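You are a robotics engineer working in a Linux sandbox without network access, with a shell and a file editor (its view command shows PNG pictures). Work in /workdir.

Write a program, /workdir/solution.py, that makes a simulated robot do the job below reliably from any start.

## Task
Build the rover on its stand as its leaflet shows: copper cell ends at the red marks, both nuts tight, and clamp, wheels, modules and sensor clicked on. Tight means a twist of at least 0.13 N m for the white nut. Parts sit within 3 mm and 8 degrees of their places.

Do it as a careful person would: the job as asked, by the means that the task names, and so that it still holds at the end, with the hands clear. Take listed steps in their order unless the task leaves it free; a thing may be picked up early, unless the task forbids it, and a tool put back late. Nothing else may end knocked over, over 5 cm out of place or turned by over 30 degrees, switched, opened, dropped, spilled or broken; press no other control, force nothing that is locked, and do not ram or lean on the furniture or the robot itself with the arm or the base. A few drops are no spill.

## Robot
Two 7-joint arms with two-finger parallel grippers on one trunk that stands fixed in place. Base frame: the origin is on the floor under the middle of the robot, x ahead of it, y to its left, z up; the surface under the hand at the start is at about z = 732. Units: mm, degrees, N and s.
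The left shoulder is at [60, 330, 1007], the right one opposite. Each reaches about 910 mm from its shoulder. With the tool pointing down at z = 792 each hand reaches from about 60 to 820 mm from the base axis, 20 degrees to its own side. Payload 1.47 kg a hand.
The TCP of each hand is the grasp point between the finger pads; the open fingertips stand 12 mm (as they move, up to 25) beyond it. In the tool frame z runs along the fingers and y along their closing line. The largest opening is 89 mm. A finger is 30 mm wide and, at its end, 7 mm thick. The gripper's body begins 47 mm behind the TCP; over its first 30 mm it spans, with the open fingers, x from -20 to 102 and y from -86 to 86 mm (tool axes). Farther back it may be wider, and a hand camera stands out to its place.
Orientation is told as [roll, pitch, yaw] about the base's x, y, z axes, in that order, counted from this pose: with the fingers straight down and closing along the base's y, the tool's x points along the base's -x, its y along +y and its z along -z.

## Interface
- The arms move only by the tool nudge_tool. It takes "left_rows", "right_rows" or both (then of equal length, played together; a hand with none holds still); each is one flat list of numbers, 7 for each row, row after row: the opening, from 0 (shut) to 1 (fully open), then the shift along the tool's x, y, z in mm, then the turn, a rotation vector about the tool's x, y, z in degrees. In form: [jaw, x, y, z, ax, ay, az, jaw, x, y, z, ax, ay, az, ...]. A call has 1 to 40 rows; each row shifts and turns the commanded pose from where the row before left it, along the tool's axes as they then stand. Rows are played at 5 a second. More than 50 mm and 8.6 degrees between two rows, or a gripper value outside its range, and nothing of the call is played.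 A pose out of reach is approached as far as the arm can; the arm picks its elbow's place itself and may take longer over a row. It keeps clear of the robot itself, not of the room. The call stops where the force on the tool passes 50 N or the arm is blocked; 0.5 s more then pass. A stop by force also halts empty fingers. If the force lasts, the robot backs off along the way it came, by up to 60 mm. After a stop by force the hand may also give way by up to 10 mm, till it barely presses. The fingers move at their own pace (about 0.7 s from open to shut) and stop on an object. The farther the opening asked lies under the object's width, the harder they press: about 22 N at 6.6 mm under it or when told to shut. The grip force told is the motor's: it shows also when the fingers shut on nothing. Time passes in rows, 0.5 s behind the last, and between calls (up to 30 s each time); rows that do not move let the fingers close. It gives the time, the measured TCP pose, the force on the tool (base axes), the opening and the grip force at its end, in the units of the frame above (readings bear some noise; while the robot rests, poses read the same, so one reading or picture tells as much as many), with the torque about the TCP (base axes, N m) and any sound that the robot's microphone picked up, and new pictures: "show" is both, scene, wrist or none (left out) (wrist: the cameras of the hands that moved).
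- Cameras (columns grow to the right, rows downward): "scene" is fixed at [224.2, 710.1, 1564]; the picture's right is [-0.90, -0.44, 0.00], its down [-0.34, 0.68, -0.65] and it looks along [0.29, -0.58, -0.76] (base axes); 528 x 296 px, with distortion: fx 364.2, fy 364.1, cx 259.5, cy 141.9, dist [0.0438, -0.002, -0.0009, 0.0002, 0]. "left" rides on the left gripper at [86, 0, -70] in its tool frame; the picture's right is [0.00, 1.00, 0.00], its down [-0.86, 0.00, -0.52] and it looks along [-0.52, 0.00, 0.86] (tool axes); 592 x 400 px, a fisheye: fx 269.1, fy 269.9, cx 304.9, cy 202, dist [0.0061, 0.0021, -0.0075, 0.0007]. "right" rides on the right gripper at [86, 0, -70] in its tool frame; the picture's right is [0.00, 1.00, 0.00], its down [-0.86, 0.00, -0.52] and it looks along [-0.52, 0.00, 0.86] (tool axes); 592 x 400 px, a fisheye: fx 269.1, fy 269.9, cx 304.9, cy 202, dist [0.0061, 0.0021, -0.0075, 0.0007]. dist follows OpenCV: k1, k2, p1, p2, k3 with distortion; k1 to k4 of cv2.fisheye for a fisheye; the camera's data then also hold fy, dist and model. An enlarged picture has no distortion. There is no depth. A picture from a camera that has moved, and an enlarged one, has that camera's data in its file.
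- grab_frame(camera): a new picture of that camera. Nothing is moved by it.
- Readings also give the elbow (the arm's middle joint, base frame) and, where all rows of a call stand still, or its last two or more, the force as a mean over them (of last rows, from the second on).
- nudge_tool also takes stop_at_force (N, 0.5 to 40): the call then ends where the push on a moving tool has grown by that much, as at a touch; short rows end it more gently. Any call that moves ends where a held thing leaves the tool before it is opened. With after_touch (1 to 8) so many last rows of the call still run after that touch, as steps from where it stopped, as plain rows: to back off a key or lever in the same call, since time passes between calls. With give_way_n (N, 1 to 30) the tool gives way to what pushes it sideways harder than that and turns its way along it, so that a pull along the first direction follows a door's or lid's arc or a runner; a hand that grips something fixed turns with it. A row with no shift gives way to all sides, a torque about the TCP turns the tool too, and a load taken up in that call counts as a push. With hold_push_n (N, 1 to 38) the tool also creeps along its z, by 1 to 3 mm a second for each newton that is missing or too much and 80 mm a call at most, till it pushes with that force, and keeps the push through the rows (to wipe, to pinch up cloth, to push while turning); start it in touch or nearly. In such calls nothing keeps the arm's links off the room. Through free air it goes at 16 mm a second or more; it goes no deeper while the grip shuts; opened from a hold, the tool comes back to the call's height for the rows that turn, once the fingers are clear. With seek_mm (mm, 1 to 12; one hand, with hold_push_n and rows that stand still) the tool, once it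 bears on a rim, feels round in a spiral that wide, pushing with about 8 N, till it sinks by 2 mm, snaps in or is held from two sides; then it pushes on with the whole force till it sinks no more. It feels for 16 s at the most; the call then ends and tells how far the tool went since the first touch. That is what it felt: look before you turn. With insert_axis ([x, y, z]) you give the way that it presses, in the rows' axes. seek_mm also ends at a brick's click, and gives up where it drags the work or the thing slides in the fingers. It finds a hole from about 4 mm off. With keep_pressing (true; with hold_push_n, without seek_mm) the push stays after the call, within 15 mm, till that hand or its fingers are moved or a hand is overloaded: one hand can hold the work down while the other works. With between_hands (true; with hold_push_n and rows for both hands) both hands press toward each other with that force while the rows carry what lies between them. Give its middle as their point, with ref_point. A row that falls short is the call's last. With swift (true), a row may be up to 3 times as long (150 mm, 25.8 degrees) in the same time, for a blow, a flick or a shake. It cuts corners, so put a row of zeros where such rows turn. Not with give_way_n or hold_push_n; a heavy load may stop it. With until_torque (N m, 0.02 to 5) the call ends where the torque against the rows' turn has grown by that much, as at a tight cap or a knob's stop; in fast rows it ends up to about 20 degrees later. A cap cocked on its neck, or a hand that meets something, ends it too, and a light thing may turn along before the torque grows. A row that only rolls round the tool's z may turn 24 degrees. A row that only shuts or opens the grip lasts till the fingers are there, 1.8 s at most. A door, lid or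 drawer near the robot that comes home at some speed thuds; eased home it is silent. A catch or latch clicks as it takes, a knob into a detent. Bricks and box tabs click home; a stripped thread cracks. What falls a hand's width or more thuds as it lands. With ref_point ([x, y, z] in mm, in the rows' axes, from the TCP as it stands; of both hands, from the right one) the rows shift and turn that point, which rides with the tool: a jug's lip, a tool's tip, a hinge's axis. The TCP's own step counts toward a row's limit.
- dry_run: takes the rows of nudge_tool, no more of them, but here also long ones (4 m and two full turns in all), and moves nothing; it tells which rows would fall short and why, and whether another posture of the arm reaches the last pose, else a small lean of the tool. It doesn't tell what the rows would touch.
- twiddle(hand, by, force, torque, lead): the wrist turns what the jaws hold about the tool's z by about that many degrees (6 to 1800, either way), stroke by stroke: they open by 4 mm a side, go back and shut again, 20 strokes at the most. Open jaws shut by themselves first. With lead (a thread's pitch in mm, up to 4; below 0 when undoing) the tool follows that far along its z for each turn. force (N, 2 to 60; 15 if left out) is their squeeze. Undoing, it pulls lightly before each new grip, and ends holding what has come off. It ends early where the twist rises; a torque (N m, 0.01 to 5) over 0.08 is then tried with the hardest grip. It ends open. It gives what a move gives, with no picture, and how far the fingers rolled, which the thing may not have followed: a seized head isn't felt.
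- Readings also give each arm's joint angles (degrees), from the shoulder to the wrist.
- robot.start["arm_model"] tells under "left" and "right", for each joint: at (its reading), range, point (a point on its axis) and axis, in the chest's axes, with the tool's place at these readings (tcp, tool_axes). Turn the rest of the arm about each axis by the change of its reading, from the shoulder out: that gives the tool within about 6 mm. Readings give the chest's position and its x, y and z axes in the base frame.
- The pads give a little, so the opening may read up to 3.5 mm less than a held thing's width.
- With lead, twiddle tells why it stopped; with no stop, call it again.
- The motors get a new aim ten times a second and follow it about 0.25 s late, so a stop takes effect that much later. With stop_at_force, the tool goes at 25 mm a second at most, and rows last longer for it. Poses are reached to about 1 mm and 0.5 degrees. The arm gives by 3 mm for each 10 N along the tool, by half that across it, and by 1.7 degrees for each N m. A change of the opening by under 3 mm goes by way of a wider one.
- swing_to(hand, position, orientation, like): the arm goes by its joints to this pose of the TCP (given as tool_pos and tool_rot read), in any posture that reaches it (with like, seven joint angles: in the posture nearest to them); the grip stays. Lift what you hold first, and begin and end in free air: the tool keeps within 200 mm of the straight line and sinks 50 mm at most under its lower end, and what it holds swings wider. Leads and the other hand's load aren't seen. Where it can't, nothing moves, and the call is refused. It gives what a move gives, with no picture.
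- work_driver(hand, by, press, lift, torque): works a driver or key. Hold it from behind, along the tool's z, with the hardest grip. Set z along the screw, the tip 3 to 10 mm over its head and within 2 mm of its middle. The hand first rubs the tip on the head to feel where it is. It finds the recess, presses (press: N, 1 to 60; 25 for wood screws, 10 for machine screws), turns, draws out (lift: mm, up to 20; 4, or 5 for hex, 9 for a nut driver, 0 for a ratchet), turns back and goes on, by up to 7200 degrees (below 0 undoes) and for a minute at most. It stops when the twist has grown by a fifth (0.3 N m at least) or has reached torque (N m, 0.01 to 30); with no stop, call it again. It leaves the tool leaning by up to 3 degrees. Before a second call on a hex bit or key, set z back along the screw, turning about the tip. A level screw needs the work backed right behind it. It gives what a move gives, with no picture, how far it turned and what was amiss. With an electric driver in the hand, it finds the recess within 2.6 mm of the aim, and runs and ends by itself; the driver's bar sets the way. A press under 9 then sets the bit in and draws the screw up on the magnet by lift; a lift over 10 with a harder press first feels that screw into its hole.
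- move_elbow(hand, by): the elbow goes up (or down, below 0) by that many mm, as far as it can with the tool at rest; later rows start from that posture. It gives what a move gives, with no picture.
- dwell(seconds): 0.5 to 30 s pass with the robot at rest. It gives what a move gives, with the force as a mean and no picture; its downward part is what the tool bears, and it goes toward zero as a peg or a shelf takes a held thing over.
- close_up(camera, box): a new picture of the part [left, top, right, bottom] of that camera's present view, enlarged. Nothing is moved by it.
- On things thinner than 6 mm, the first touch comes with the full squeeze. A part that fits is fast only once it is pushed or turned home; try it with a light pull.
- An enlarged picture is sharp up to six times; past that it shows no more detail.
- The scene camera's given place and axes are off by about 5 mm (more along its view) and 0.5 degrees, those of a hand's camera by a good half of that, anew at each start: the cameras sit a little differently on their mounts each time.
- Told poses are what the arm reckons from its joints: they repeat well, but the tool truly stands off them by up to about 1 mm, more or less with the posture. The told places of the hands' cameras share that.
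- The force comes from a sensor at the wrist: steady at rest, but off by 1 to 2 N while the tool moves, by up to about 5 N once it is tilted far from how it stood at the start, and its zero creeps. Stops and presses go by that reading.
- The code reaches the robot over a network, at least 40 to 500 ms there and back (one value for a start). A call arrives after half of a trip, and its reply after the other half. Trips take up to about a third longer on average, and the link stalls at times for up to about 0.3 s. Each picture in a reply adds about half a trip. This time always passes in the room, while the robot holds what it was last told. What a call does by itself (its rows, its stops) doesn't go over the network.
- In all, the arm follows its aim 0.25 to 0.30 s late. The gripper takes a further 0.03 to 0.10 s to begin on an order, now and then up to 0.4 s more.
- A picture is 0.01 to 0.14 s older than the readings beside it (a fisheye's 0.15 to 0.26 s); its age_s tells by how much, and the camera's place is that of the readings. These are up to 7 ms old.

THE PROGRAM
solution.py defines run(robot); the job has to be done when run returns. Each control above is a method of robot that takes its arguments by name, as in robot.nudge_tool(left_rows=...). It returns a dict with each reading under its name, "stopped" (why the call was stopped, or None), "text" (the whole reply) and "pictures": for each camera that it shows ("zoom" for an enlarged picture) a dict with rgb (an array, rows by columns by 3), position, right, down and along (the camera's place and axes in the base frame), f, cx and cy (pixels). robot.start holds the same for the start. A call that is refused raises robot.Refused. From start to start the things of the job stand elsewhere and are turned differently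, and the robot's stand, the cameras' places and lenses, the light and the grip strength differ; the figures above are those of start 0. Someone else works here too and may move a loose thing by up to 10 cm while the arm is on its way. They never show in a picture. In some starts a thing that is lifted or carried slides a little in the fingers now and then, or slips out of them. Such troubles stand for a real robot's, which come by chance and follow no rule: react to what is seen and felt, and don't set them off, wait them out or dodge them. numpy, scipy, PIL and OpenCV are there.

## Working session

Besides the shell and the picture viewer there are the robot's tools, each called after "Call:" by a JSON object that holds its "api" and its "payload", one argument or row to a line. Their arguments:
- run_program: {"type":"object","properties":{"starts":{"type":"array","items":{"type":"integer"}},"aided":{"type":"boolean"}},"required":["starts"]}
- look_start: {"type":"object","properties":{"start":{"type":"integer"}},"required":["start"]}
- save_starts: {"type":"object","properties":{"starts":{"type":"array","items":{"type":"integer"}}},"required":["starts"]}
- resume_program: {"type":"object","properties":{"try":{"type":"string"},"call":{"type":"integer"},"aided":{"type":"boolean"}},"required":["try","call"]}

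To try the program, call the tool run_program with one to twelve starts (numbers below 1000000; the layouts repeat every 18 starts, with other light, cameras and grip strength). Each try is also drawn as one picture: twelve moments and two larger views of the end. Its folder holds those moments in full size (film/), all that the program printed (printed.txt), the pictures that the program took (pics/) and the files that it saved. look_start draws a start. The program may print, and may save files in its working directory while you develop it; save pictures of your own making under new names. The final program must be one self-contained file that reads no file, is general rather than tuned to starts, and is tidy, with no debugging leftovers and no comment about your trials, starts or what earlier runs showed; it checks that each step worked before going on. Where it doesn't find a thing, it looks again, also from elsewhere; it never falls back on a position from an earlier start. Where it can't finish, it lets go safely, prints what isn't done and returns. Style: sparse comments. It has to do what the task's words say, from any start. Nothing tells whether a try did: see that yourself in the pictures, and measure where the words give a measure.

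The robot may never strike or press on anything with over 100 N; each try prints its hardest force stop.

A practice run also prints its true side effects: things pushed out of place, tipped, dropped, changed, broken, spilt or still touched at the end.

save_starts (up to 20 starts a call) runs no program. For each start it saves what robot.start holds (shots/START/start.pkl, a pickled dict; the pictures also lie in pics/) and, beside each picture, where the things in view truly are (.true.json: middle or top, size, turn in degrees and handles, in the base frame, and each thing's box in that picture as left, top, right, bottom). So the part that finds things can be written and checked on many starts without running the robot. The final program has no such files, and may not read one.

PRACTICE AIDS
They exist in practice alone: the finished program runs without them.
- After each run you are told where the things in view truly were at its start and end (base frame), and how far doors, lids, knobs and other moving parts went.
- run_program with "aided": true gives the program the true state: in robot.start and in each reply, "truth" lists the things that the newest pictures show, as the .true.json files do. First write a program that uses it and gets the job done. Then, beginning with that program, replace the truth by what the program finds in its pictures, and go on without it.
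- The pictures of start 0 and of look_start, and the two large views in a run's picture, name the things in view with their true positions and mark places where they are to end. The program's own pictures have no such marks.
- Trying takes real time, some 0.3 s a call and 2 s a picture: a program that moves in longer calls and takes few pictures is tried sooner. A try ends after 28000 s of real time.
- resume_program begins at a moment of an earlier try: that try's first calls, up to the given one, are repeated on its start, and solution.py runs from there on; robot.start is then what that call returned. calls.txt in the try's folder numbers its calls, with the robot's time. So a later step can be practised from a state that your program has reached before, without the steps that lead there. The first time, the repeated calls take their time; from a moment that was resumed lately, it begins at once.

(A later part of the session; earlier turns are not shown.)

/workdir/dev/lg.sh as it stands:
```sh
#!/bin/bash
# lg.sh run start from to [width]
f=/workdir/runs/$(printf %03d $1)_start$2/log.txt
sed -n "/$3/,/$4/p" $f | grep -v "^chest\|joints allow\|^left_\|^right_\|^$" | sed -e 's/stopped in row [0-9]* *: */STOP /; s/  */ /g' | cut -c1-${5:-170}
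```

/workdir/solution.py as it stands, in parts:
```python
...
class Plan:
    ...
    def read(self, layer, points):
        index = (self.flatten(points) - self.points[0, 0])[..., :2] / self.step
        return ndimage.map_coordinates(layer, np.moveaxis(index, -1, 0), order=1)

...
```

View /tmp/a.png

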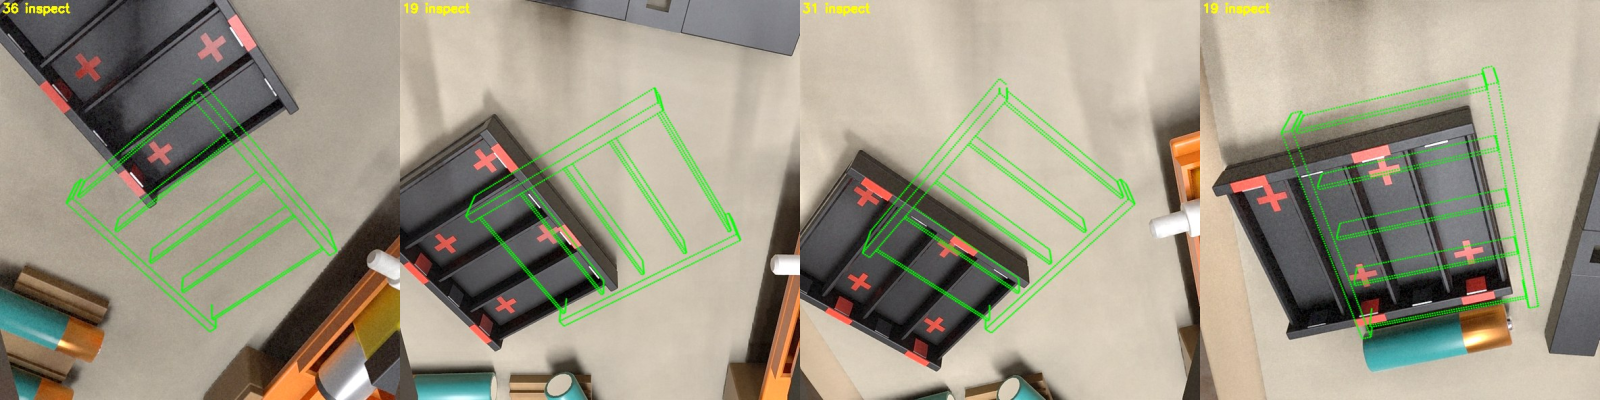

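```bash
cd /workdir; for r in 026_start111 025_start93 021_start75 020_start57 026_start102 022_start84 020_start66; do echo == $r; [ -f runs/$r/log.txt ] && grep -E "holder" runs/$r/log.txt | grep -E "inspect|IDENT" | head -3 | cut -c1-150; done; dev/lg.sh 26 111 "===== left motor" "===== clamp" 170 | grep -E "PICK|nudge"; dev/lg.sh 26 102 "===== left motor" "===== right wheel" 170 | grep -E "PICK|nudge"
```

```text
== 026_start111
 245.5 NOT inspected holder [394.21  70.58 739.04] up [0. 0. 1.] moved [0. 0.] [0.09, 0.12] v019
 372.1 NOT inspected holder [394.21  70.58 739.04] up [0. 0. 1.] moved [0. 0.] [0.1, 0.11] v031
 432.7 IDENTIFY True holder [354.3   59.84 739.68] up [-0.  0.  1.] top 739.9 q 0.76 37s truth None v034
== 025_start93
 222.5 inspect holder [393.91  62.18 739.78] up [-0. -0.  1.] moved [ 7.  92.4] [0.74, 0.74] v019
 328.9 inspect holder [393.96  62.7  739.73] up [0. 0. 1.] moved [0.5 0.2] [0.77, 0.77] v032
 364.1 IDENTIFY True holder [540.03 200.32 739.91] up [0. 0. 1.] top 732.6 q 0.80 8s truth None v037
== 021_start75
 224.6 inspect holder [395.09  62.63 739.57] up [-0. -0.  1.] moved [ 7.  92.4] [0.74, 0.73] v019
 328.6 inspect holder [395.03  63.1  739.7 ] up [0. 0. 1.] moved [0.5 0.1] [0.77, 0.77] v032
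 364.4 IDENTIFY True holder [541.26 201.38 739.78] up [-0. -0.  1.] top 732.5 q 0.76 11s truth None v037
== 020_start57
 294.4 inspect holder [394.21  62.4  739.57] up [ 0. -0.  1.] moved [ 6.5 92.2] [0.81, 0.8] v027
 399.5 inspect holder [394.53  62.17 739.45] up [0. 0. 1.] moved [0.4 0.1] [0.78, 0.78] v040
 434.7 IDENTIFY True holder [540.27 200.19 739.83] up [-0.  0.  1.] top 732.3 q 0.69 8s truth None v045
== 026_start102
 387.9 NOT inspected holder [401.49  91.57 739.44] up [0. 0. 1.] moved [0. 0.] [0.14, 0.16] v036
 450.9 IDENTIFY True holder [359.65 130.22 739.84] up [ 0. -0.  1.] top 740.3 q 0.76 31s truth None v039
 450.9 IDENTIFY True holder [359.65 130.22 739.84] up [ 0. -0.  1.] top 740.3 q 0.76 31s truth None v045
== 022_start84
 448.9 inspect holder [393.38  92.77 738.38] up [ 0. -0.  1.] moved [2.5 0.2] [0.62, 0.59] v042
 484.0 IDENTIFY True holder [ 601.22 -170.18  738.68] up [-0.  0.  1.] top 733.2 q 0.72 23s truth None v047
 583.0 inspect holder [ 600.95 -170.39  738.22] up [0. 0. 1.] moved [0.6 0.2] [0.8, 0.78] v055
== 020_start66
 120.8 PICK #58 motor left cost 4.7 w 64 open 77 lean -25 ('to', 50, array([620., 177., 742.]))
 129.6 #62 nudge stop_=5 [586.8 139.6 759.4] F [0.3 0.2 0.2] gap 76.8 | 
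 140.8 #68 nudge stop_=3 [620.8 153.5 759.9] F [ 0.2 -0.1 0.3] gap 64.1 | 
 148.4 PICK #72 motor left cost 0.0 w 18 open 31 lean 0 
 156.5 #76 nudge stop_=5 [618. 166.1 766.5] F [0.1 0.3 0.1] gap 30.7 | 
 171.0 #84 nudge stop_=5 [535. 48.2 792.6] F [ 0.3 -0.6 2.2] gap 18.0 | 
 172.8 #85 nudge hold_=8 [535.2 48.2 792.3] F [-1.9 1.3 7.8] gap 18.0 | 
 183.3 PICK #91 motor left cost 4.2 w 64 open 77 lean -20 ('to', 55, array([572., 187., 742.]))
 192.1 #95 nudge stop_=5 [559. 213. 758.1] F [0.2 0.3 0.3] gap 76.8 | 
 204.0 #101 nudge stop_=3 [585. 205.9 759.3] F [0.2 0.4 0.1] gap 64.1 | 
 213.7 PICK #105 motor left cost 0.0 w 18 open 31 lean 0 
 222.1 #109 nudge stop_=5 [575.9 197.9 766.3] F [0.2 0.3 0.1] gap 30.7 | 
 235.3 #115 nudge stop_=5 [468.5 47.2 792.6] F [ 0.1 -0.1 2.1] gap 18.0 | 
 237.1 #116 nudge hold_=8 [468.8 47. 792.4] F [-1.7 1. 7. ] gap 18.0 | 
 103.8 PICK #58 motor left cost 4.3 w 64 open 77 lean -20 ('to', 55, array([622., 286., 742.]))
 111.3 #62 nudge stop_=5 [600. 250. 758.8] F [0. 0. 0.1] gap 76.9 | 
 125.0 #68 nudge stop_=3 [621.9 264. 759.5] F [ 0. 0.1 -0.3] gap 63.9 | 
 131.7 PICK #72 motor left cost 0.0 w 18 open 31 lean 0 
 138.7 #76 nudge stop_=5 [618.4 276.3 766.5] F [-0.5 0.1 0.4] gap 30.7 | 
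 150.2 #83 nudge stop_=5 [535.1 98.5 792.7] F [-0.2 -0.3 1. ] gap 18.0 | 
 151.8 #84 nudge hold_=8 [535.3 98.2 792.4] F [-2.7 0.7 7.6] gap 18.0 | 
 159.7 PICK #90 motor left cost 4.2 w 64 open 77 lean -20 ('to', 55, array([574., 236., 742.]))
 167.1 #94 nudge stop_=5 [536.1 223.6 759.4] F [-0.5 0.2 0.5] gap 76.9 | 
 181.1 #100 nudge stop_=3 [585.8 256. 759.4] F [-0.6 -0.5 0. ] gap 63.9 | 
 190.1 PICK #104 motor left cost 0.0 w 18 open 31 lean 0 
 197.0 #108 nudge stop_=5 [576.7 247.5 765.9] F [-0.4 -0.1 0.7] gap 30.7 | 
 208.6 #114 nudge stop_=5 [468.9 97.5 792.4] F [-0.5 -0.3 3.1] gap 18.0 | 
 210.2 #115 nudge hold_=8 [469.1 97.2 792. ] F [-2.1 0.3 7.6] gap 18.0 | 
 218.6 PICK #121 clamp left cost 0.7 w 16 open 29 lean 0 
 225.2 #125 nudge stop_=5 [429.4 188.6 760. ] F [-0.3 -0.4 0.7] gap 28.8 | 
 237.8 #133 nudge stop_=5 [515.2 100.7 808. ] F [-0.2 -1.1 0.4] gap 16.1 | heard: snap / STOP asked
 239.4 #134 nudge hold_=8 [515.1 100.7 807.9] F [-3.4 0.8 7.1] gap 16.1 | 
 247.5 PICK #139 deck left cost 1.1 w 14 open 27 lean 0 ('to', 0, array([581., 250., 732.]))
 256.2 #143 nudge stop_=5 [613.8 30.3 770.3] F [-0.5 -0.5 1.9] gap 27.6 | 
 267.1 #149 nudge stop_=3 [586.7 250. 761.5] F [-0.2 -0.6 1.1] gap 15.5 | STOP asked
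 315.7 PICK #159 wheel left cost 5.1 w 56 open 69 lean -30 ('to', 60, array([601., 318., 760.]))
 323.4 #163 nudge stop_=5 [434.9 271.3 761.5] F [-0.3 -0.2 1.1] gap 68.8 | 
 339.9 #170 nudge stop_=3 [602. 289.8 761. ] F [ 0. -0.6 0.3] gap 53.9 | 
 351.4 PICK #174 wheel left cost 0.0 w 56 open 69 lean 0 
 358.7 #178 nudge stop_=5 [602.5 304.1 775.2] F [-0.5 -0.3 0.9] gap 68.8 | 
 370.6 #184 nudge stop_=5 [566. 120.4 785.6] F [ 0.4 -0.6 0.4] gap 53.9 | 
 372.2 #185 nudge hold_=8 [561.1 121.5 786.6] F [ 7.8 -1.5 -2.3] gap 53.9 | heard: snap
```

```bash
cd /workdir; cat dev/mk.sh; dev/mk.sh; wc solution.py; awk 'length>120' solution.py | head; python3 -c "import ast;ast.parse(open('solution.py').read())"; grep -n "open(\|imwrite\|pickle\|truth" solution.py | head; grep -n "print(" solution.py
```

```text
#!/bin/bash
# mk.sh [main] : dev build; no argument: final build
cd /workdir; if [ -z "$1" ]; then cat src/*.py > solution.py; else cat src/*.py dev/wrap.py dev/$1.py > solution.py; fi; python3 -m py_compile solution.py && wc -l solution.py
2354 solution.py
  2354  14337 117324 solution.py
1707:def room_to_open(obstacles, tools, width):
1777:            cramped, openings[at] = room_to_open(self.around, picks[at], width)
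1808:                cost, openings = room_to_open(self.around, np.array(starts) @ grip, width)
2328:                print(f"{name}: {trouble}")
2350:        print("All parts were put on, but one was heard to come off." if builder.link.pops else "The rover is built.")
2352:        print(f"Stopped, as {trouble}. Not done:", ", ".join(job.name for job in jobs if job.part is None))
```

Call:
{"api": "run_program", "payload": {
  "starts": [112,113,114,115,116,117,118,119,120,121,122,123]
}}

```text
start 112: the program ran to its end; ended at 1359 s after 506 calls; force stops 0; side effects: none; picture: runs/027_start112/film.png
truly, at the start (base frame, mm): gear motor middle [610.0, 262.0, 749.0], turned -118.0 degrees; gear motor middle [583.0, 182.0, 749.0], turned -32.0 degrees; battery holder middle [427.0, 103.0, 739.0], turned -2.0 degrees; dry cell middle [340.0, 58.0, 739.0], turned -170.0 degrees; dry cell middle [398.0, -14.0, 743.0], turned -76.0 degrees; dry cell middle [371.0, -53.0, 744.0], turned -90.0 degrees; dry cell middle [424.0, -224.0, 739.0], turned -104.0 degrees; deck board middle [623.0, 53.0, 747.0], turned -79.0 degrees; motor clamp middle [343.0, 178.0, 736.0], turned -26.0 degrees; rover wheel middle [401.0, 275.0, 740.0], turned -154.0 degrees; rover wheel middle [525.0, 272.0, 740.0], turned 45.0 degrees; white nut middle [486.0, -129.0, 739.0], turned -111.0 degrees; white nut middle [415.0, -131.0, 739.0], turned -95.0 degrees; driver module middle [599.0, -77.0, 742.0], turned 99.0 degrees; controller module middle [642.0, -171.0, 739.0], turned -29.0 degrees; range sensor middle [464.0, -90.0, 746.0], turned 85.0 degrees
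truly, at the end (base frame, mm): gear motor middle [459.0, 100.0, 769.0], turned -89.0 degrees; gear motor middle [541.0, 102.0, 769.0], turned -89.0 degrees; battery holder middle [501.0, 25.0, 765.0], turned 91.0 degrees; dry cell middle [502.0, 17.0, 769.0], turned -89.0 degrees; dry cell middle [502.0, -1.0, 769.0], turned 91.0 degrees; deck board middle [502.0, 13.0, 787.0], turned -89.0 degrees; motor clamp middle [500.0, 101.0, 785.0], turned 91.0 degrees; rover wheel middle [444.0, 120.0, 769.0], turned 91.0 degrees; rover wheel middle [555.0, 122.0, 769.0], turned 91.0 degrees; white nut middle [500.0, 77.0, 792.0], turned -20.0 degrees; white nut middle [502.0, -26.0, 792.0], turned 83.0 degrees; driver module middle [502.0, 43.0, 797.0], turned -89.0 degrees; controller module middle [502.0, 9.0, 793.0], turned 91.0 degrees; range sensor middle [503.0, -55.0, 800.0], turned -90.0 degrees; key brush middle [458.0, -295.0, 768.0], turned -90.0 degrees; gel tub middle [348.0, -295.0, 749.0], turned -90.0 degrees
The rover is built.

start 113: the program ran to its end; ended at 1214 s after 459 calls; force stops 0; side effects: none; picture: runs/027_start113/film.png
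truly, at the start (base frame, mm): gear motor middle [633.0, 92.0, 749.0], turned -18.0 degrees; gear motor middle [688.0, 175.0, 749.0], turned -119.0 degrees; battery holder middle [454.0, 19.0, 739.0], turned -88.0 degrees; dry cell middle [461.0, -39.0, 739.0], turned 136.0 degrees; dry cell middle [455.0, -115.0, 744.0], turned 75.0 degrees; dry cell middle [471.0, -153.0, 744.0], turned -90.0 degrees; dry cell middle [471.0, -193.0, 744.0], turned -90.0 degrees; deck board middle [721.0, -45.0, 747.0], turned -87.0 degrees; motor clamp middle [509.0, 108.0, 736.0], turned 115.0 degrees; rover wheel middle [483.0, 188.0, 740.0], turned 59.0 degrees; rover wheel middle [580.0, 230.0, 740.0], turned -93.0 degrees; white nut middle [422.0, -258.0, 739.0], turned 77.0 degrees; white nut middle [554.0, -177.0, 739.0], turned -27.0 degrees; driver module middle [674.0, -178.0, 742.0], turned -44.0 degrees; controller module middle [615.0, -236.0, 739.0], turned 120.0 degrees; range sensor middle [723.0, -223.0, 746.0], turned -175.0 degrees
truly, at the end (base frame, mm): gear motor middle [560.0, 1.0, 769.0], turned -90.0 degrees; gear motor middle [641.0, 2.0, 769.0], turned -90.0 degrees; battery holder middle [601.0, -74.0, 765.0], turned 91.0 degrees; dry cell middle [601.0, -49.0, 769.0], turned 91.0 degrees; dry cell middle [601.0, -66.0, 769.0], turned 91.0 degrees; dry cell middle [602.0, -84.0, 769.0], turned -89.0 degrees; dry cell middle [602.0, -100.0, 769.0], turned 91.0 degrees; deck board middle [602.0, -86.0, 787.0], turned -90.0 degrees; motor clamp middle [601.0, 1.0, 785.0], turned -89.0 degrees; rover wheel middle [545.0, 21.0, 769.0], turned 90.0 degrees; rover wheel middle [656.0, 22.0, 769.0], turned 90.0 degrees; white nut middle [602.0, -126.0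, 792.0], turned -163.0 degrees; white nut middle [601.0, -23.0, 792.0], turned -11.0 degrees; driver module middle [602.0, -56.0, 797.0], turned 90.0 degrees; controller module middle [602.0, -90.0, 793.0], turned -89.0 degrees; range sensor middle [602.0, -154.0, 800.0], turned -90.0 degrees
The rover is built.

start 114: the program ran to its end; ended at 1318 s after 500 calls; force stops 0; side effects: none; picture: runs/027_start114/film.png
truly, at the start (base frame, mm): gear motor middle [612.0, 124.0, 749.0], turned 175.0 degrees; gear motor middle [457.0, 191.0, 749.0], turned -173.0 degrees; battery holder middle [393.0, 82.0, 739.0], turned -164.0 degrees; dry cell middle [313.0, -25.0, 739.0], turned 57.0 degrees; dry cell middle [386.0, -42.0, 744.0], turned -109.0 degrees; dry cell middle [322.0, -93.0, 739.0], turned -42.0 degrees; dry cell middle [457.0, -183.0, 739.0], turned 113.0 degrees; deck board middle [645.0, -12.0, 747.0], turned -86.0 degrees; motor clamp middle [388.0, 144.0, 736.0], turned -91.0 degrees; rover wheel middle [369.0, 214.0, 740.0], turned -75.0 degrees; rover wheel middle [586.0, 220.0, 740.0], turned -3.0 degrees; white nut middle [394.0, -205.0, 739.0], turned 13.0 degrees; white nut middle [400.0, -250.0, 739.0], turned 138.0 degrees; driver module middle [567.0, -151.0, 742.0], turned 79.0 degrees; controller module middle [610.0, -227.0, 739.0], turned 55.0 degrees; range sensor middle [514.0, -228.0, 746.0], turned -4.0 degrees
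truly, at the end (base frame, mm): gear motor middle [459.0, 51.0, 769.0], turned -89.0 degrees; gear motor middle [541.0, 52.0, 769.0], turned -89.0 degrees; battery holder middle [501.0, -25.0, 765.0], turned -89.0 degrees; dry cell middle [502.0, -34.0, 769.0], turned -89.0 degrees; dry cell middle [501.0, 1.0, 769.0], turned -89.0 degrees; dry cell middle [501.0, -16.0, 769.0], turned 91.0 degrees; dry cell middle [502.0, -52.0, 769.0], turned 91.0 degrees; deck board middle [502.0, -37.0, 787.0], turned -89.0 degrees; motor clamp middle [500.0, 51.0, 785.0], turned 91.0 degrees; rover wheel middle [444.0, 70.0, 769.0], turned -89.0 degrees; rover wheel middle [555.0, 72.0, 769.0], turned 91.0 degrees; white nut middle [501.0, 27.0, 792.0], turned -15.0 degrees; white nut middle [502.0, -76.0, 792.0], turned 73.0 degrees; driver module middle [502.0, -7.0, 797.0], turned 91.0 degrees; controller module middle [502.0, -41.0, 794.0], turned 92.0 degrees; range sensor middle [503.0, -105.0, 800.0], turned -89.0 degrees
left motor: the motor has gone
rear nut: the nut slipped out of the fingers
The rover is built.

start 115: the program ran to its end; ended at 1402 s after 481 calls; force stops 0; side effects: none; picture: runs/027_start115/film.png
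truly, at the start (base frame, mm): gear motor middle [392.0, 75.0, 749.0], turned -91.0 degrees; gear motor middle [638.0, 160.0, 749.0], turned 176.0 degrees; battery holder middle [462.0, 71.0, 739.0], turned -90.0 degrees; dry cell middle [450.0, -34.0, 742.0], turned -37.0 degrees; dry cell middle [364.0, -88.0, 739.0], turned -166.0 degrees; dry cell middle [420.0, -81.0, 744.0], turned -85.0 degrees; dry cell middle [393.0, -219.0, 739.0], turned -69.0 degrees; deck board middle [678.0, -12.0, 747.0], turned -77.0 degrees; motor clamp middle [439.0, 147.0, 736.0], turned -95.0 degrees; rover wheel middle [413.0, 227.0, 740.0], turned -6.0 degrees; rover wheel middle [522.0, 209.0, 740.0], turned -77.0 degrees; white nut middle [505.0, -148.0, 739.0], turned -120.0 degrees; white nut middle [480.0, -242.0, 739.0], turned -68.0 degrees; driver module middle [565.0, -167.0, 742.0], turned 52.0 degrees; controller module middle [529.0, -244.0, 739.0], turned 118.0 degrees; range sensor middle [593.0, -218.0, 746.0], turned -124.0 degrees
truly, at the end (base frame, mm): gear motor middle [509.0, 51.0, 769.0], turned -89.0 degrees; gear motor middle [591.0, 52.0, 769.0], turned -89.0 degrees; battery holder middle [551.0, -25.0, 765.0], turned -89.0 degrees; dry cell middle [552.0, -33.0, 769.0], turned -89.0 degrees; dry cell middle [552.0, -50.0, 769.0], turned 91.0 degrees; deck board middle [552.0, -37.0, 787.0], turned -89.0 degrees; motor clamp middle [550.0, 51.0, 785.0], turned -89.0 degrees; rover wheel middle [494.0, 70.0, 769.0], turned -89.0 degrees; rover wheel middle [605.0, 72.0, 769.0], turned 91.0 degrees; white nut middle [550.0, 27.0, 792.0], turned -86.0 degrees; white nut middle [552.0, -76.0, 792.0], turned -163.0 degrees; driver module middle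 [551.0, -7.0, 797.0], turned 91.0 degrees; controller module middle [552.0, -41.0, 793.0], turned 91.0 degrees; range sensor middle [553.0, -105.0, 800.0], turned -89.0 degrees; gel tub middle [398.0, -345.0, 749.0], turned -90.0 degrees; key brush middle [508.0, -345.0, 768.0], turned -90.0 degrees
The rover is built.

start 116: the program ran to its end; ended at 1206 s after 481 calls; force stops 0; side effects: none; picture: runs/027_start116/film.png
truly, at the start (base frame, mm): gear motor middle [724.0, 160.0, 749.0], turned -177.0 degrees; gear motor middle [704.0, 211.0, 749.0], turned 9.0 degrees; battery holder middle [457.0, -5.0, 739.0], turned -30.0 degrees; dry cell middle [471.0, -77.0, 744.0], turned -90.0 degrees; dry cell middle [423.0, -102.0, 739.0], turned 114.0 degrees; dry cell middle [471.0, -153.0, 744.0], turned -90.0 degrees; dry cell middle [471.0, -193.0, 744.0], turned -90.0 degrees; deck board middle [742.0, 44.0, 744.0], turned -96.0 degrees; motor clamp middle [644.0, 102.0, 736.0], turned -173.0 degrees; rover wheel middle [473.0, 176.0, 740.0], turned -97.0 degrees; rover wheel middle [570.0, 193.0, 740.0], turned 136.0 degrees; white nut middle [542.0, -248.0, 739.0], turned 39.0 degrees; white nut middle [454.0, -253.0, 739.0], turned -43.0 degrees; driver module middle [643.0, -191.0, 742.0], turned 74.0 degrees; controller module middle [658.0, -263.0, 739.0], turned -145.0 degrees; range sensor middle [708.0, -199.0, 746.0], turned -20.0 degrees
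truly, at the end (base frame, mm): gear motor middle [641.0, 2.0, 769.0], turned -89.0 degrees; gear motor middle [559.0, 0.0, 769.0], turned -89.0 degrees; battery holder middle [601.0, -75.0, 765.0], turned 91.0 degrees; dry cell middle [601.0, -83.0, 769.0], turned -89.0 degrees; dry cell middle [602.0, -101.0, 769.0], turned -89.0 degrees; dry cell middle [600.0, -48.0, 769.0], turned -89.0 degrees; dry cell middle [601.0, -66.0, 769.0], turned 91.0 degrees; deck board middle [602.0, -87.0, 787.0], turned -89.0 degrees; motor clamp middle [600.0, 1.0, 785.0], turned -89.0 degrees; rover wheel middle [544.0, 20.0, 769.0], turned -89.0 degrees; rover wheel middle [655.0, 22.0, 769.0], turned -89.0 degrees; white nut middle [600.0, -23.0, 792.0], turned 69.0 degrees; white nut middle [602.0, -126.0, 792.0], turned -135.0 degrees; driver module middle [601.0, -57.0, 797.0], turned -89.0 degrees; controller module middle [602.0, -91.0, 794.0], turned -88.0 degrees; range sensor middle [603.0, -155.0, 800.0], turned -89.0 degrees
left motor: the motor has slid in the fingers
controller: the controller slipped out of the fingers
The rover is built.

start 117: the program ran to its end; ended at 1324 s after 503 calls; force stops 0; side effects: none; picture: runs/027_start117/film.png
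truly, at the start (base frame, mm): gear motor middle [520.0, 243.0, 749.0], turned -84.0 degrees; gear motor middle [597.0, 298.0, 749.0], turned 90.0 degrees; battery holder middle [392.0, 90.0, 739.0], turned 76.0 degrees; dry cell middle [371.0, 23.0, 744.0], turned -90.0 degrees; dry cell middle [374.0, -16.0, 744.0], turned -93.0 degrees; dry cell middle [371.0, -53.0, 744.0], turned -90.0 degrees; dry cell middle [454.0, -164.0, 739.0], turned -170.0 degrees; deck board middle [616.0, 164.0, 743.0], turned -70.0 degrees; motor clamp middle [368.0, 200.0, 736.0], turned 11.0 degrees; rover wheel middle [377.0, 297.0, 740.0], turned 117.0 degrees; rover wheel middle [458.0, 275.0, 740.0], turned -90.0 degrees; white nut middle [321.0, -165.0, 739.0], turned 133.0 degrees; white nut middle [369.0, -223.0, 739.0], turned 60.0 degrees; driver module middle [482.0, -100.0, 742.0], turned -46.0 degrees; controller module middle [503.0, -204.0, 739.0], turned 135.0 degrees; range sensor middle [551.0, -154.0, 746.0], turned 159.0 degrees
truly, at the end (base frame, mm): gear motor middle [459.0, 101.0, 769.0], turned -89.0 degrees; gear motor middle [541.0, 102.0, 769.0], turned -89.0 degrees; battery holder middle [501.0, 26.0, 765.0], turned -89.0 degrees; dry cell middle [500.0, 16.0, 769.0], turned -89.0 degrees; dry cell middle [500.0, 34.0, 769.0], turned 90.0 degrees; dry cell middle [500.0, 52.0, 769.0], turned -89.0 degrees; dry cell middle [501.0, 0.0, 769.0], turned 91.0 degrees; deck board middle [501.0, 14.0, 787.0], turned -89.0 degrees; motor clamp middle [500.0, 101.0, 785.0], turned 91.0 degrees; rover wheel middle [444.0, 121.0, 769.0], turned 90.0 degrees; rover wheel middle [555.0, 122.0, 769.0], turned 92.0 degrees; white nut middle [501.0, 77.0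, 792.0], turned 164.0 degrees; white nut middle [502.0, -26.0, 792.0], turned -136.0 degrees; driver module middle [500.0, 44.0, 797.0], turned -89.0 degrees; controller module middle [501.0, 10.0, 793.0], turned 90.0 degrees; range sensor middle [502.0, -54.0, 800.0], turned -89.0 degrees
right motor: the motor slipped out of the fingers
The rover is built.

start 118: the program ran to its end; ended at 1158 s after 461 calls; force stops 0; side effects: none; picture: runs/027_start118/film.png
truly, at the start (base frame, mm): gear motor middle [612.0, 160.0, 749.0], turned -115.0 degrees; gear motor middle [664.0, 208.0, 749.0], turned 86.0 degrees; battery holder middle [444.0, 63.0, 739.0], turned -114.0 degrees; dry cell middle [421.0, -27.0, 744.0], turned -90.0 degrees; dry cell middle [362.0, -48.0, 739.0], turned -1.0 degrees; dry cell middle [363.0, -121.0, 739.0], turned 33.0 degrees; dry cell middle [399.0, -205.0, 739.0], turned -62.0 degrees; deck board middle [681.0, 25.0, 747.0], turned -95.0 degrees; motor clamp middle [400.0, 177.0, 736.0], turned -131.0 degrees; rover wheel middle [433.0, 252.0, 740.0], turned 0.0 degrees; rover wheel middle [533.0, 197.0, 740.0], turned 70.0 degrees; white nut middle [387.0, -251.0, 739.0], turned -3.0 degrees; white nut middle [506.0, -213.0, 739.0], turned 68.0 degrees; driver module middle [622.0, -132.0, 742.0], turned 101.0 degrees; controller module middle [627.0, -256.0, 739.0], turned 18.0 degrees; range sensor middle [552.0, -182.0, 746.0], turned 22.0 degrees
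truly, at the end (base frame, mm): gear motor middle [509.0, 51.0, 769.0], turned -90.0 degrees; gear motor middle [591.0, 52.0, 769.0], turned -89.0 degrees; battery holder middle [551.0, -25.0, 765.0], turned -89.0 degrees; dry cell middle [551.0, -16.0, 769.0], turned 91.0 degrees; dry cell middle [551.0, 2.0, 769.0], turned -89.0 degrees; dry cell middle [552.0, -50.0, 769.0], turned 91.0 degrees; deck board middle [552.0, -37.0, 787.0], turned -90.0 degrees; motor clamp middle [550.0, 51.0, 785.0], turned -90.0 degrees; rover wheel middle [494.0, 71.0, 769.0], turned 91.0 degrees; rover wheel middle [606.0, 72.0, 769.0], turned 91.0 degrees; white nut middle [552.0, -76.0, 792.0], turned -78.0 degrees; white nut middle [551.0, 27.0, 792.0], turned -14.0 degrees; driver module middle [551.0, -7.0, 797.0], turned -89.0 degrees; controller module middle [552.0, -41.0, 794.0], turned 90.0 degrees; range sensor middle [552.0, -105.0, 800.0], turned -89.0 degrees; gel tub middle [398.0, -345.0, 749.0], turned -90.0 degrees
The rover is built.

start 119: the program ran to its end; ended at 1302 s after 467 calls; force stops 0; side effects: none; picture: runs/027_start119/film.png
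truly, at the start (base frame, mm): gear motor middle [666.0, 364.0, 749.0], turned -12.0 degrees; gear motor middle [743.0, 246.0, 749.0], turned -137.0 degrees; battery holder middle [470.0, 149.0, 739.0], turned -87.0 degrees; dry cell middle [471.0, 73.0, 744.0], turned -90.0 degrees; dry cell middle [471.0, 33.0, 744.0], turned -90.0 degrees; dry cell middle [471.0, -3.0, 744.0], turned -90.0 degrees; dry cell middle [471.0, -43.0, 744.0], turned -90.0 degrees; deck board middle [731.0, 91.0, 747.0], turned -93.0 degrees; motor clamp middle [570.0, 240.0, 736.0], turned 94.0 degrees; rover wheel middle [445.0, 318.0, 740.0], turned 58.0 degrees; rover wheel middle [553.0, 336.0, 740.0], turned -143.0 degrees; white nut middle [446.0, -141.0, 739.0], turned -166.0 degrees; white nut middle [627.0, -34.0, 739.0], turned -122.0 degrees; driver module middle [619.0, -114.0, 742.0], turned 53.0 degrees; controller module middle [540.0, -51.0, 739.0], turned -143.0 degrees; range sensor middle [736.0, -131.0, 746.0], turned 96.0 degrees
truly, at the end (base frame, mm): gear motor middle [641.0, 152.0, 769.0], turned -89.0 degrees; gear motor middle [560.0, 151.0, 769.0], turned -90.0 degrees; battery holder middle [601.0, 76.0, 765.0], turned -89.0 degrees; dry cell middle [602.0, 68.0, 769.0], turned -89.0 degrees; dry cell middle [601.0, 103.0, 769.0], turned -89.0 degrees; deck board middle [601.0, 64.0, 787.0], turned -90.0 degrees; motor clamp middle [601.0, 151.0, 785.0], turned 90.0 degrees; rover wheel middle [545.0, 171.0, 769.0], turned 90.0 degrees; rover wheel middle [656.0, 172.0, 769.0], turned 91.0 degrees; white nut middle [601.0, 127.0, 792.0], turned -134.0 degrees; white nut middle [602.0, 24.0, 792.0], turned -167.0 degrees; driver module middle [601.0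, 94.0, 797.0], turned 91.0 degrees; controller module middle [601.0, 60.0, 793.0], turned -90.0 degrees; range sensor middle [601.0, -4.0, 800.0], turned -90.0 degrees; gel tub middle [448.0, -245.0, 749.0], turned -90.0 degrees; spray cap middle [506.0, -245.0, 743.0], turned -90.0 degrees
The rover is built.

start 120: the program ran to its end; ended at 1489 s after 507 calls; force stops 0; side effects: none; picture: runs/027_start120/film.png
truly, at the start (base frame, mm): gear motor middle [534.0, 215.0, 749.0], turned -10.0 degrees; gear motor middle [599.0, 259.0, 749.0], turned 1.0 degrees; battery holder middle [393.0, 94.0, 739.0], turned -19.0 degrees; dry cell middle [368.0, 21.0, 744.0], turned -90.0 degrees; dry cell middle [371.0, -17.0, 744.0], turned -90.0 degrees; dry cell middle [371.0, -53.0, 744.0], turned -90.0 degrees; dry cell middle [348.0, -149.0, 739.0], turned -141.0 degrees; deck board middle [614.0, 34.0, 747.0], turned -83.0 degrees; motor clamp middle [418.0, 192.0, 736.0], turned -107.0 degrees; rover wheel middle [341.0, 269.0, 740.0], turned 75.0 degrees; rover wheel middle [435.0, 272.0, 740.0], turned -151.0 degrees; white nut middle [461.0, -146.0, 739.0], turned -20.0 degrees; white nut middle [403.0, -159.0, 739.0], turned -94.0 degrees; driver module middle [554.0, -97.0, 742.0], turned -58.0 degrees; controller module middle [441.0, -76.0, 739.0], turned -54.0 degrees; range sensor middle [421.0, -220.0, 746.0], turned 74.0 degrees
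truly, at the end (base frame, mm): gear motor middle [460.0, 100.0, 769.0], turned -89.0 degrees; gear motor middle [541.0, 102.0, 769.0], turned -89.0 degrees; battery holder middle [501.0, 25.0, 765.0], turned -89.0 degrees; dry cell middle [501.0, 52.0, 769.0], turned -89.0 degrees; dry cell middle [502.0, -1.0, 769.0], turned 91.0 degrees; deck board middle [502.0, 13.0, 787.0], turned -89.0 degrees; motor clamp middle [500.0, 101.0, 785.0], turned -89.0 degrees; rover wheel middle [444.0, 120.0, 769.0], turned 91.0 degrees; rover wheel middle [555.0, 122.0, 769.0], turned 91.0 degrees; white nut middle [500.0, 77.0, 792.0], turned 10.0 degrees; white nut middle [502.0, -26.0, 792.0], turned -64.0 degrees; driver module middle [502.0, 43.0, 797.0], turned 91.0 degrees; controller module middle [502.0, 9.0, 793.0], turned -89.0 degrees; range sensor middle [503.0, -55.0, 800.0], turned -89.0 degrees; key brush middle [458.0, -295.0, 768.0], turned -90.0 degrees; gel tub middle [348.0, -295.0, 749.0], turned -90.0 degrees
The rover is built.

start 121: the program ran to its end; ended at 1484 s after 495 calls; force stops 0; side effects: none; picture: runs/027_start121/film.png
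truly, at the start (base frame, mm): gear motor middle [600.0, 177.0, 749.0], turned -64.0 degrees; gear motor middle [621.0, 92.0, 749.0], turned -27.0 degrees; battery holder middle [358.0, 75.0, 739.0], turned 65.0 degrees; dry cell middle [371.0, -77.0, 744.0], turned -90.0 degrees; dry cell middle [423.0, -160.0, 739.0], turned -3.0 degrees; dry cell middle [371.0, -153.0, 744.0], turned -90.0 degrees; dry cell middle [395.0, -272.0, 739.0], turned 48.0 degrees; deck board middle [596.0, -47.0, 745.0], turned -85.0 degrees; motor clamp middle [430.0, 73.0, 736.0], turned -7.0 degrees; rover wheel middle [353.0, 196.0, 740.0], turned 37.0 degrees; rover wheel middle [516.0, 200.0, 740.0], turned 97.0 degrees; white nut middle [307.0, -248.0, 739.0], turned -114.0 degrees; white nut middle [527.0, -354.0, 737.0], turned -172.0 degrees; driver module middle [625.0, -197.0, 742.0], turned 68.0 degrees; controller module middle [570.0, -184.0, 739.0], turned -20.0 degrees; range sensor middle [653.0, -256.0, 746.0], turned -40.0 degrees
truly, at the end (base frame, mm): gear motor middle [460.0, 2.0, 769.0], turned -90.0 degrees; gear motor middle [541.0, 2.0, 769.0], turned -90.0 degrees; battery holder middle [501.0, -74.0, 765.0], turned 90.0 degrees; dry cell middle [501.0, -48.0, 769.0], turned -90.0 degrees; dry cell middle [501.0, -82.0, 769.0], turned -90.0 degrees; dry cell middle [501.0, -101.0, 769.0], turned 90.0 degrees; deck board middle [501.0, -87.0, 787.0], turned -90.0 degrees; motor clamp middle [501.0, 2.0, 785.0], turned -90.0 degrees; rover wheel middle [445.0, 21.0, 769.0], turned 90.0 degrees; rover wheel middle [556.0, 22.0, 769.0], turned -90.0 degrees; white nut middle [501.0, -22.0, 792.0], turned -160.0 degrees; white nut middle [502.0, -125.0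, 792.0], turned -174.0 degrees; driver module middle [501.0, -57.0, 797.0], turned -90.0 degrees; controller module middle [501.0, -91.0, 793.0], turned 91.0 degrees; range sensor middle [501.0, -155.0, 800.0], turned -90.0 degrees; key brush middle [458.0, -395.0, 768.0], turned -90.0 degrees
The rover is built.

start 122: the program ran to its end; ended at 1859 s after 662 calls; force stops 0; side effects: none; picture: runs/027_start122/film.png
truly, at the start (base frame, mm): gear motor middle [468.0, 20.0, 749.0], turned -68.0 degrees; gear motor middle [659.0, 214.0, 749.0], turned 12.0 degrees; battery holder middle [689.0, 129.0, 739.0], turned -13.0 degrees; dry cell middle [471.0, -77.0, 744.0], turned -90.0 degrees; dry cell middle [471.0, -117.0, 744.0], turned -90.0 degrees; dry cell middle [415.0, -190.0, 739.0], turned -108.0 degrees; dry cell middle [496.0, -276.0, 739.0], turned -124.0 degrees; deck board middle [741.0, -149.0, 743.0], turned -93.0 degrees; motor clamp middle [533.0, 15.0, 736.0], turned 9.0 degrees; rover wheel middle [481.0, 147.0, 740.0], turned -10.0 degrees; rover wheel middle [569.0, 159.0, 740.0], turned 91.0 degrees; white nut middle [465.0, -326.0, 739.0], turned 128.0 degrees; white nut middle [511.0, -334.0, 738.0], turned -42.0 degrees; driver module middle [580.0, -237.0, 742.0], turned 142.0 degrees; controller module middle [730.0, -305.0, 739.0], turned -48.0 degrees; range sensor middle [579.0, -182.0, 746.0], turned -93.0 degrees
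truly, at the end (base frame, mm): gear motor middle [641.0, 2.0, 769.0], turned -89.0 degrees; gear motor middle [559.0, 1.0, 769.0], turned -89.0 degrees; battery holder middle [601.0, -75.0, 765.0], turned 91.0 degrees; dry cell middle [601.0, -48.0, 769.0], turned -89.0 degrees; dry cell middle [601.0, -66.0, 769.0], turned 91.0 degrees; dry cell middle [601.0, -101.0, 769.0], turned 91.0 degrees; deck board middle [601.0, -87.0, 787.0], turned -89.0 degrees; motor clamp middle [600.0, 1.0, 785.0], turned -90.0 degrees; rover wheel middle [544.0, 21.0, 769.0], turned -89.0 degrees; rover wheel middle [655.0, 22.0, 769.0], turned 91.0 degrees; white nut middle [602.0, -126.0, 792.0], turned 70.0 degrees; white nut middle [601.0, -23.0, 792.0], turned -115.0 degrees; controller module middle [602.0, -91.0, 793.0], turned -89.0 degrees; range sensor middle [602.0, -155.0, 800.0], turned -89.0 degrees; gel tub middle [448.0, -395.0, 749.0], turned -90.0 degrees; spray cap middle [506.0, -395.0, 743.0], turned -90.0 degrees
left wheel: the wheel has slid in the fingers
rear nut: the nut slipped out of the fingers
rear nut: the nut slipped out of the fingers
The rover is built.

start 123: the program ran to its end; ended at 1506 s after 568 calls; force stops 0; side effects: none; picture: runs/027_start123/film.png
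truly, at the start (base frame, mm): gear motor middle [779.0, 176.0, 749.0], turned 92.0 degrees; gear motor middle [705.0, 260.0, 749.0], turned 48.0 degrees; battery holder middle [539.0, 109.0, 739.0], turned -162.0 degrees; dry cell middle [458.0, -5.0, 739.0], turned 161.0 degrees; dry cell middle [521.0, -17.0, 744.0], turned -90.0 degrees; dry cell middle [476.0, -69.0, 739.0], turned -115.0 degrees; dry cell middle [610.0, -164.0, 739.0], turned -19.0 degrees; deck board middle [775.0, -12.0, 745.0], turned -94.0 degrees; motor clamp middle [459.0, 198.0, 736.0], turned 179.0 degrees; rover wheel middle [520.0, 284.0, 740.0], turned -25.0 degrees; rover wheel middle [562.0, 198.0, 740.0], turned 78.0 degrees; white nut middle [568.0, -107.0, 739.0], turned 86.0 degrees; white nut middle [517.0, -180.0, 739.0], turned 95.0 degrees; driver module middle [625.0, -108.0, 742.0], turned 86.0 degrees; controller module middle [741.0, -183.0, 739.0], turned 94.0 degrees; range sensor middle [724.0, -143.0, 746.0], turned -97.0 degrees
truly, at the end (base frame, mm): gear motor middle [609.0, 101.0, 769.0], turned -89.0 degrees; gear motor middle [691.0, 102.0, 769.0], turned -89.0 degrees; battery holder middle [651.0, 25.0, 765.0], turned -89.0 degrees; dry cell middle [651.0, -1.0, 769.0], turned 91.0 degrees; dry cell middle [650.0, 34.0, 769.0], turned 91.0 degrees; dry cell middle [651.0, 52.0, 769.0], turned -89.0 degrees; dry cell middle [651.0, 17.0, 769.0], turned -89.0 degrees; deck board middle [651.0, 13.0, 787.0], turned -90.0 degrees; motor clamp middle [650.0, 101.0, 785.0], turned -89.0 degrees; rover wheel middle [705.0, 122.0, 769.0], turned -89.0 degrees; rover wheel middle [594.0, 121.0, 769.0], turned -89.0 degrees; white nut middle [651.0, 77.0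, 792.0], turned 39.0 degrees; white nut middle [652.0, -26.0, 792.0], turned 124.0 degrees; driver module middle [651.0, 43.0, 797.0], turned 90.0 degrees; controller module middle [651.0, 9.0, 793.0], turned 91.0 degrees; range sensor middle [651.0, -55.0, 800.0], turned -90.0 degrees
right wheel: the wheel slipped out of the fingers
holder: the holder has slid in the fingers
deck: the deck slipped out of the fingers
deck: the deck had to be moved clear
The rover is built.
```

View /workdir/runs/027_start122/film.png

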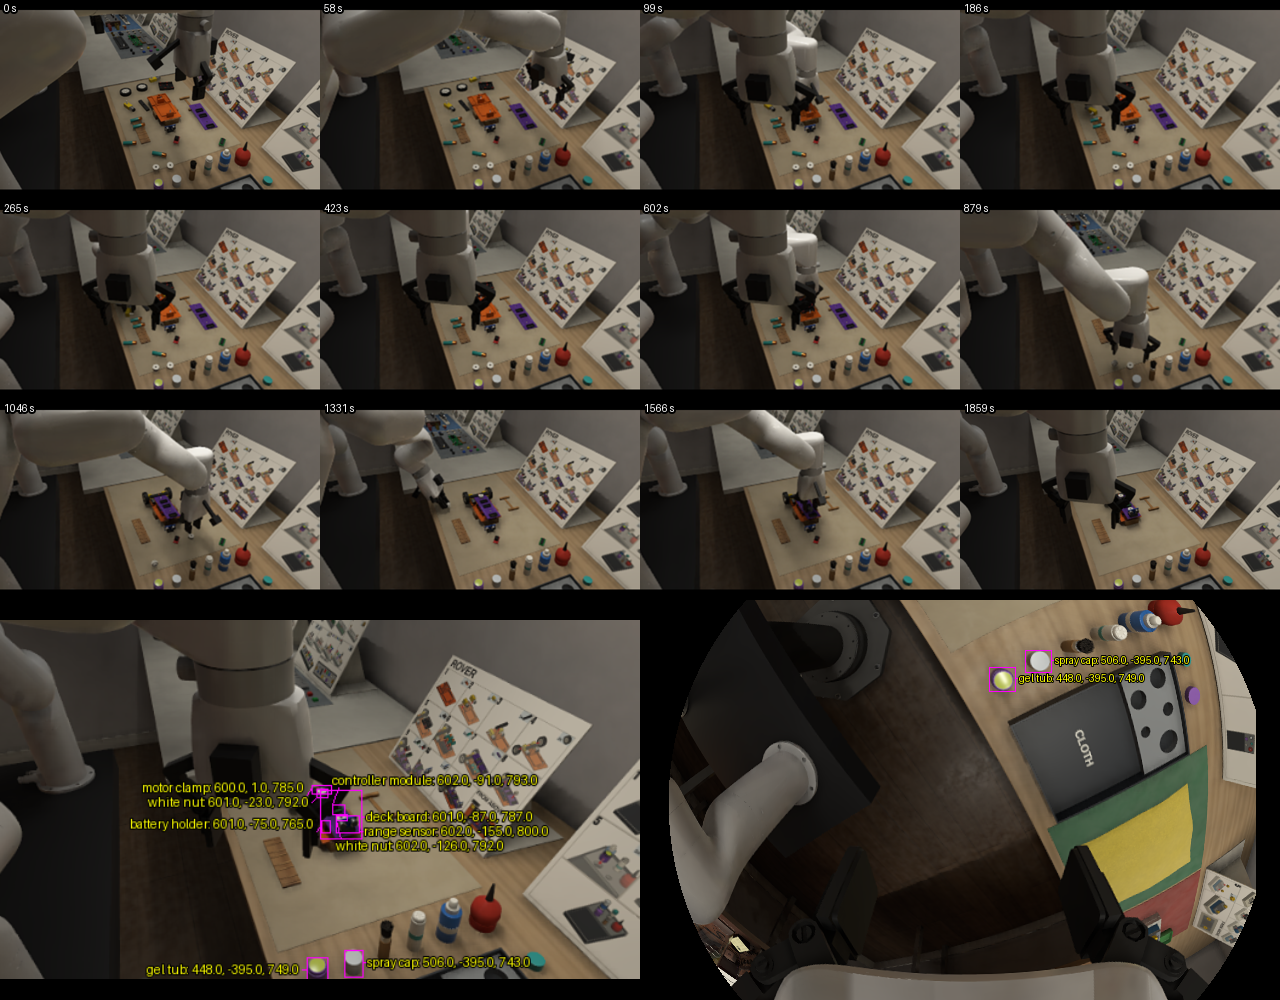

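```bash
cd /workdir; ls runs/027_start122 runs/027_start122/film; ls runs/027_start122/pics | tail -20; ls runs/027_start122/pics | wc -l; tail -40 runs/027_start122/calls.txt | cut -c1-220
```

```text
runs/027_start122:
calls.txt
film
film.png
pics
printed.txt
solution.py

runs/027_start122/film:
00_0s.png
01_58s.png
02_99s.png
03_186s.png
04_265s.png
05_423s.png
06_602s.png
07_879s.png
08_1046s.png
09_1331s.png
10_1566s.png
11_1859s.png
676_zoom.json
676_zoom.png
685_zoom.json
685_zoom.png
687_zoom.json
687_zoom.png
693_zoom.json
693_zoom.png
699_zoom.json
699_zoom.png
701_zoom.json
701_zoom.png
703_zoom.json
703_zoom.png
705_zoom.json
705_zoom.png
707_zoom.json
707_zoom.png
714_zoom.json
714_zoom.png
346
623 1782.7 s nudge_tool
624 1783.0 s close_up
625 1787.0 s nudge_tool
626 1787.3 s close_up
627 1788.9 s nudge_tool
628 1791.5 s nudge_tool
629 1793.0 s nudge_tool
630 1795.1 s nudge_tool
631 1798.2 s nudge_tool
632 1798.5 s close_up
633 1800.2 s nudge_tool
634 1802.5 s nudge_tool
635 1803.9 s nudge_tool
636 1805.7 s nudge_tool
637 1808.3 s nudge_tool
638 1808.7 s close_up
639 1813.2 s nudge_tool
640 1813.5 s close_up
641 1818.0 s nudge_tool
642 1818.5 s close_up
643 1825.0 s nudge_tool
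644 1825.3 s close_up
645 1828.8 s nudge_tool
646 1829.2 s close_up
647 1830.8 s nudge_tool
648 1833.3 s nudge_tool
649 1834.6 s nudge_tool
650 1836.7 s nudge_tool
651 1839.4 s nudge_tool
652 1840.0 s close_up
653 1841.6 s nudge_tool
654 1844.5 s nudge_tool
655 1846.3 s nudge_tool
656 1848.1 s nudge_tool
657 1850.2 s nudge_tool
658 1851.4 s nudge_tool
659 1852.7 s nudge_tool
660 1854.0 s nudge_tool
661 1855.5 s nudge_tool
662 1858.8 s nudge_tool
```

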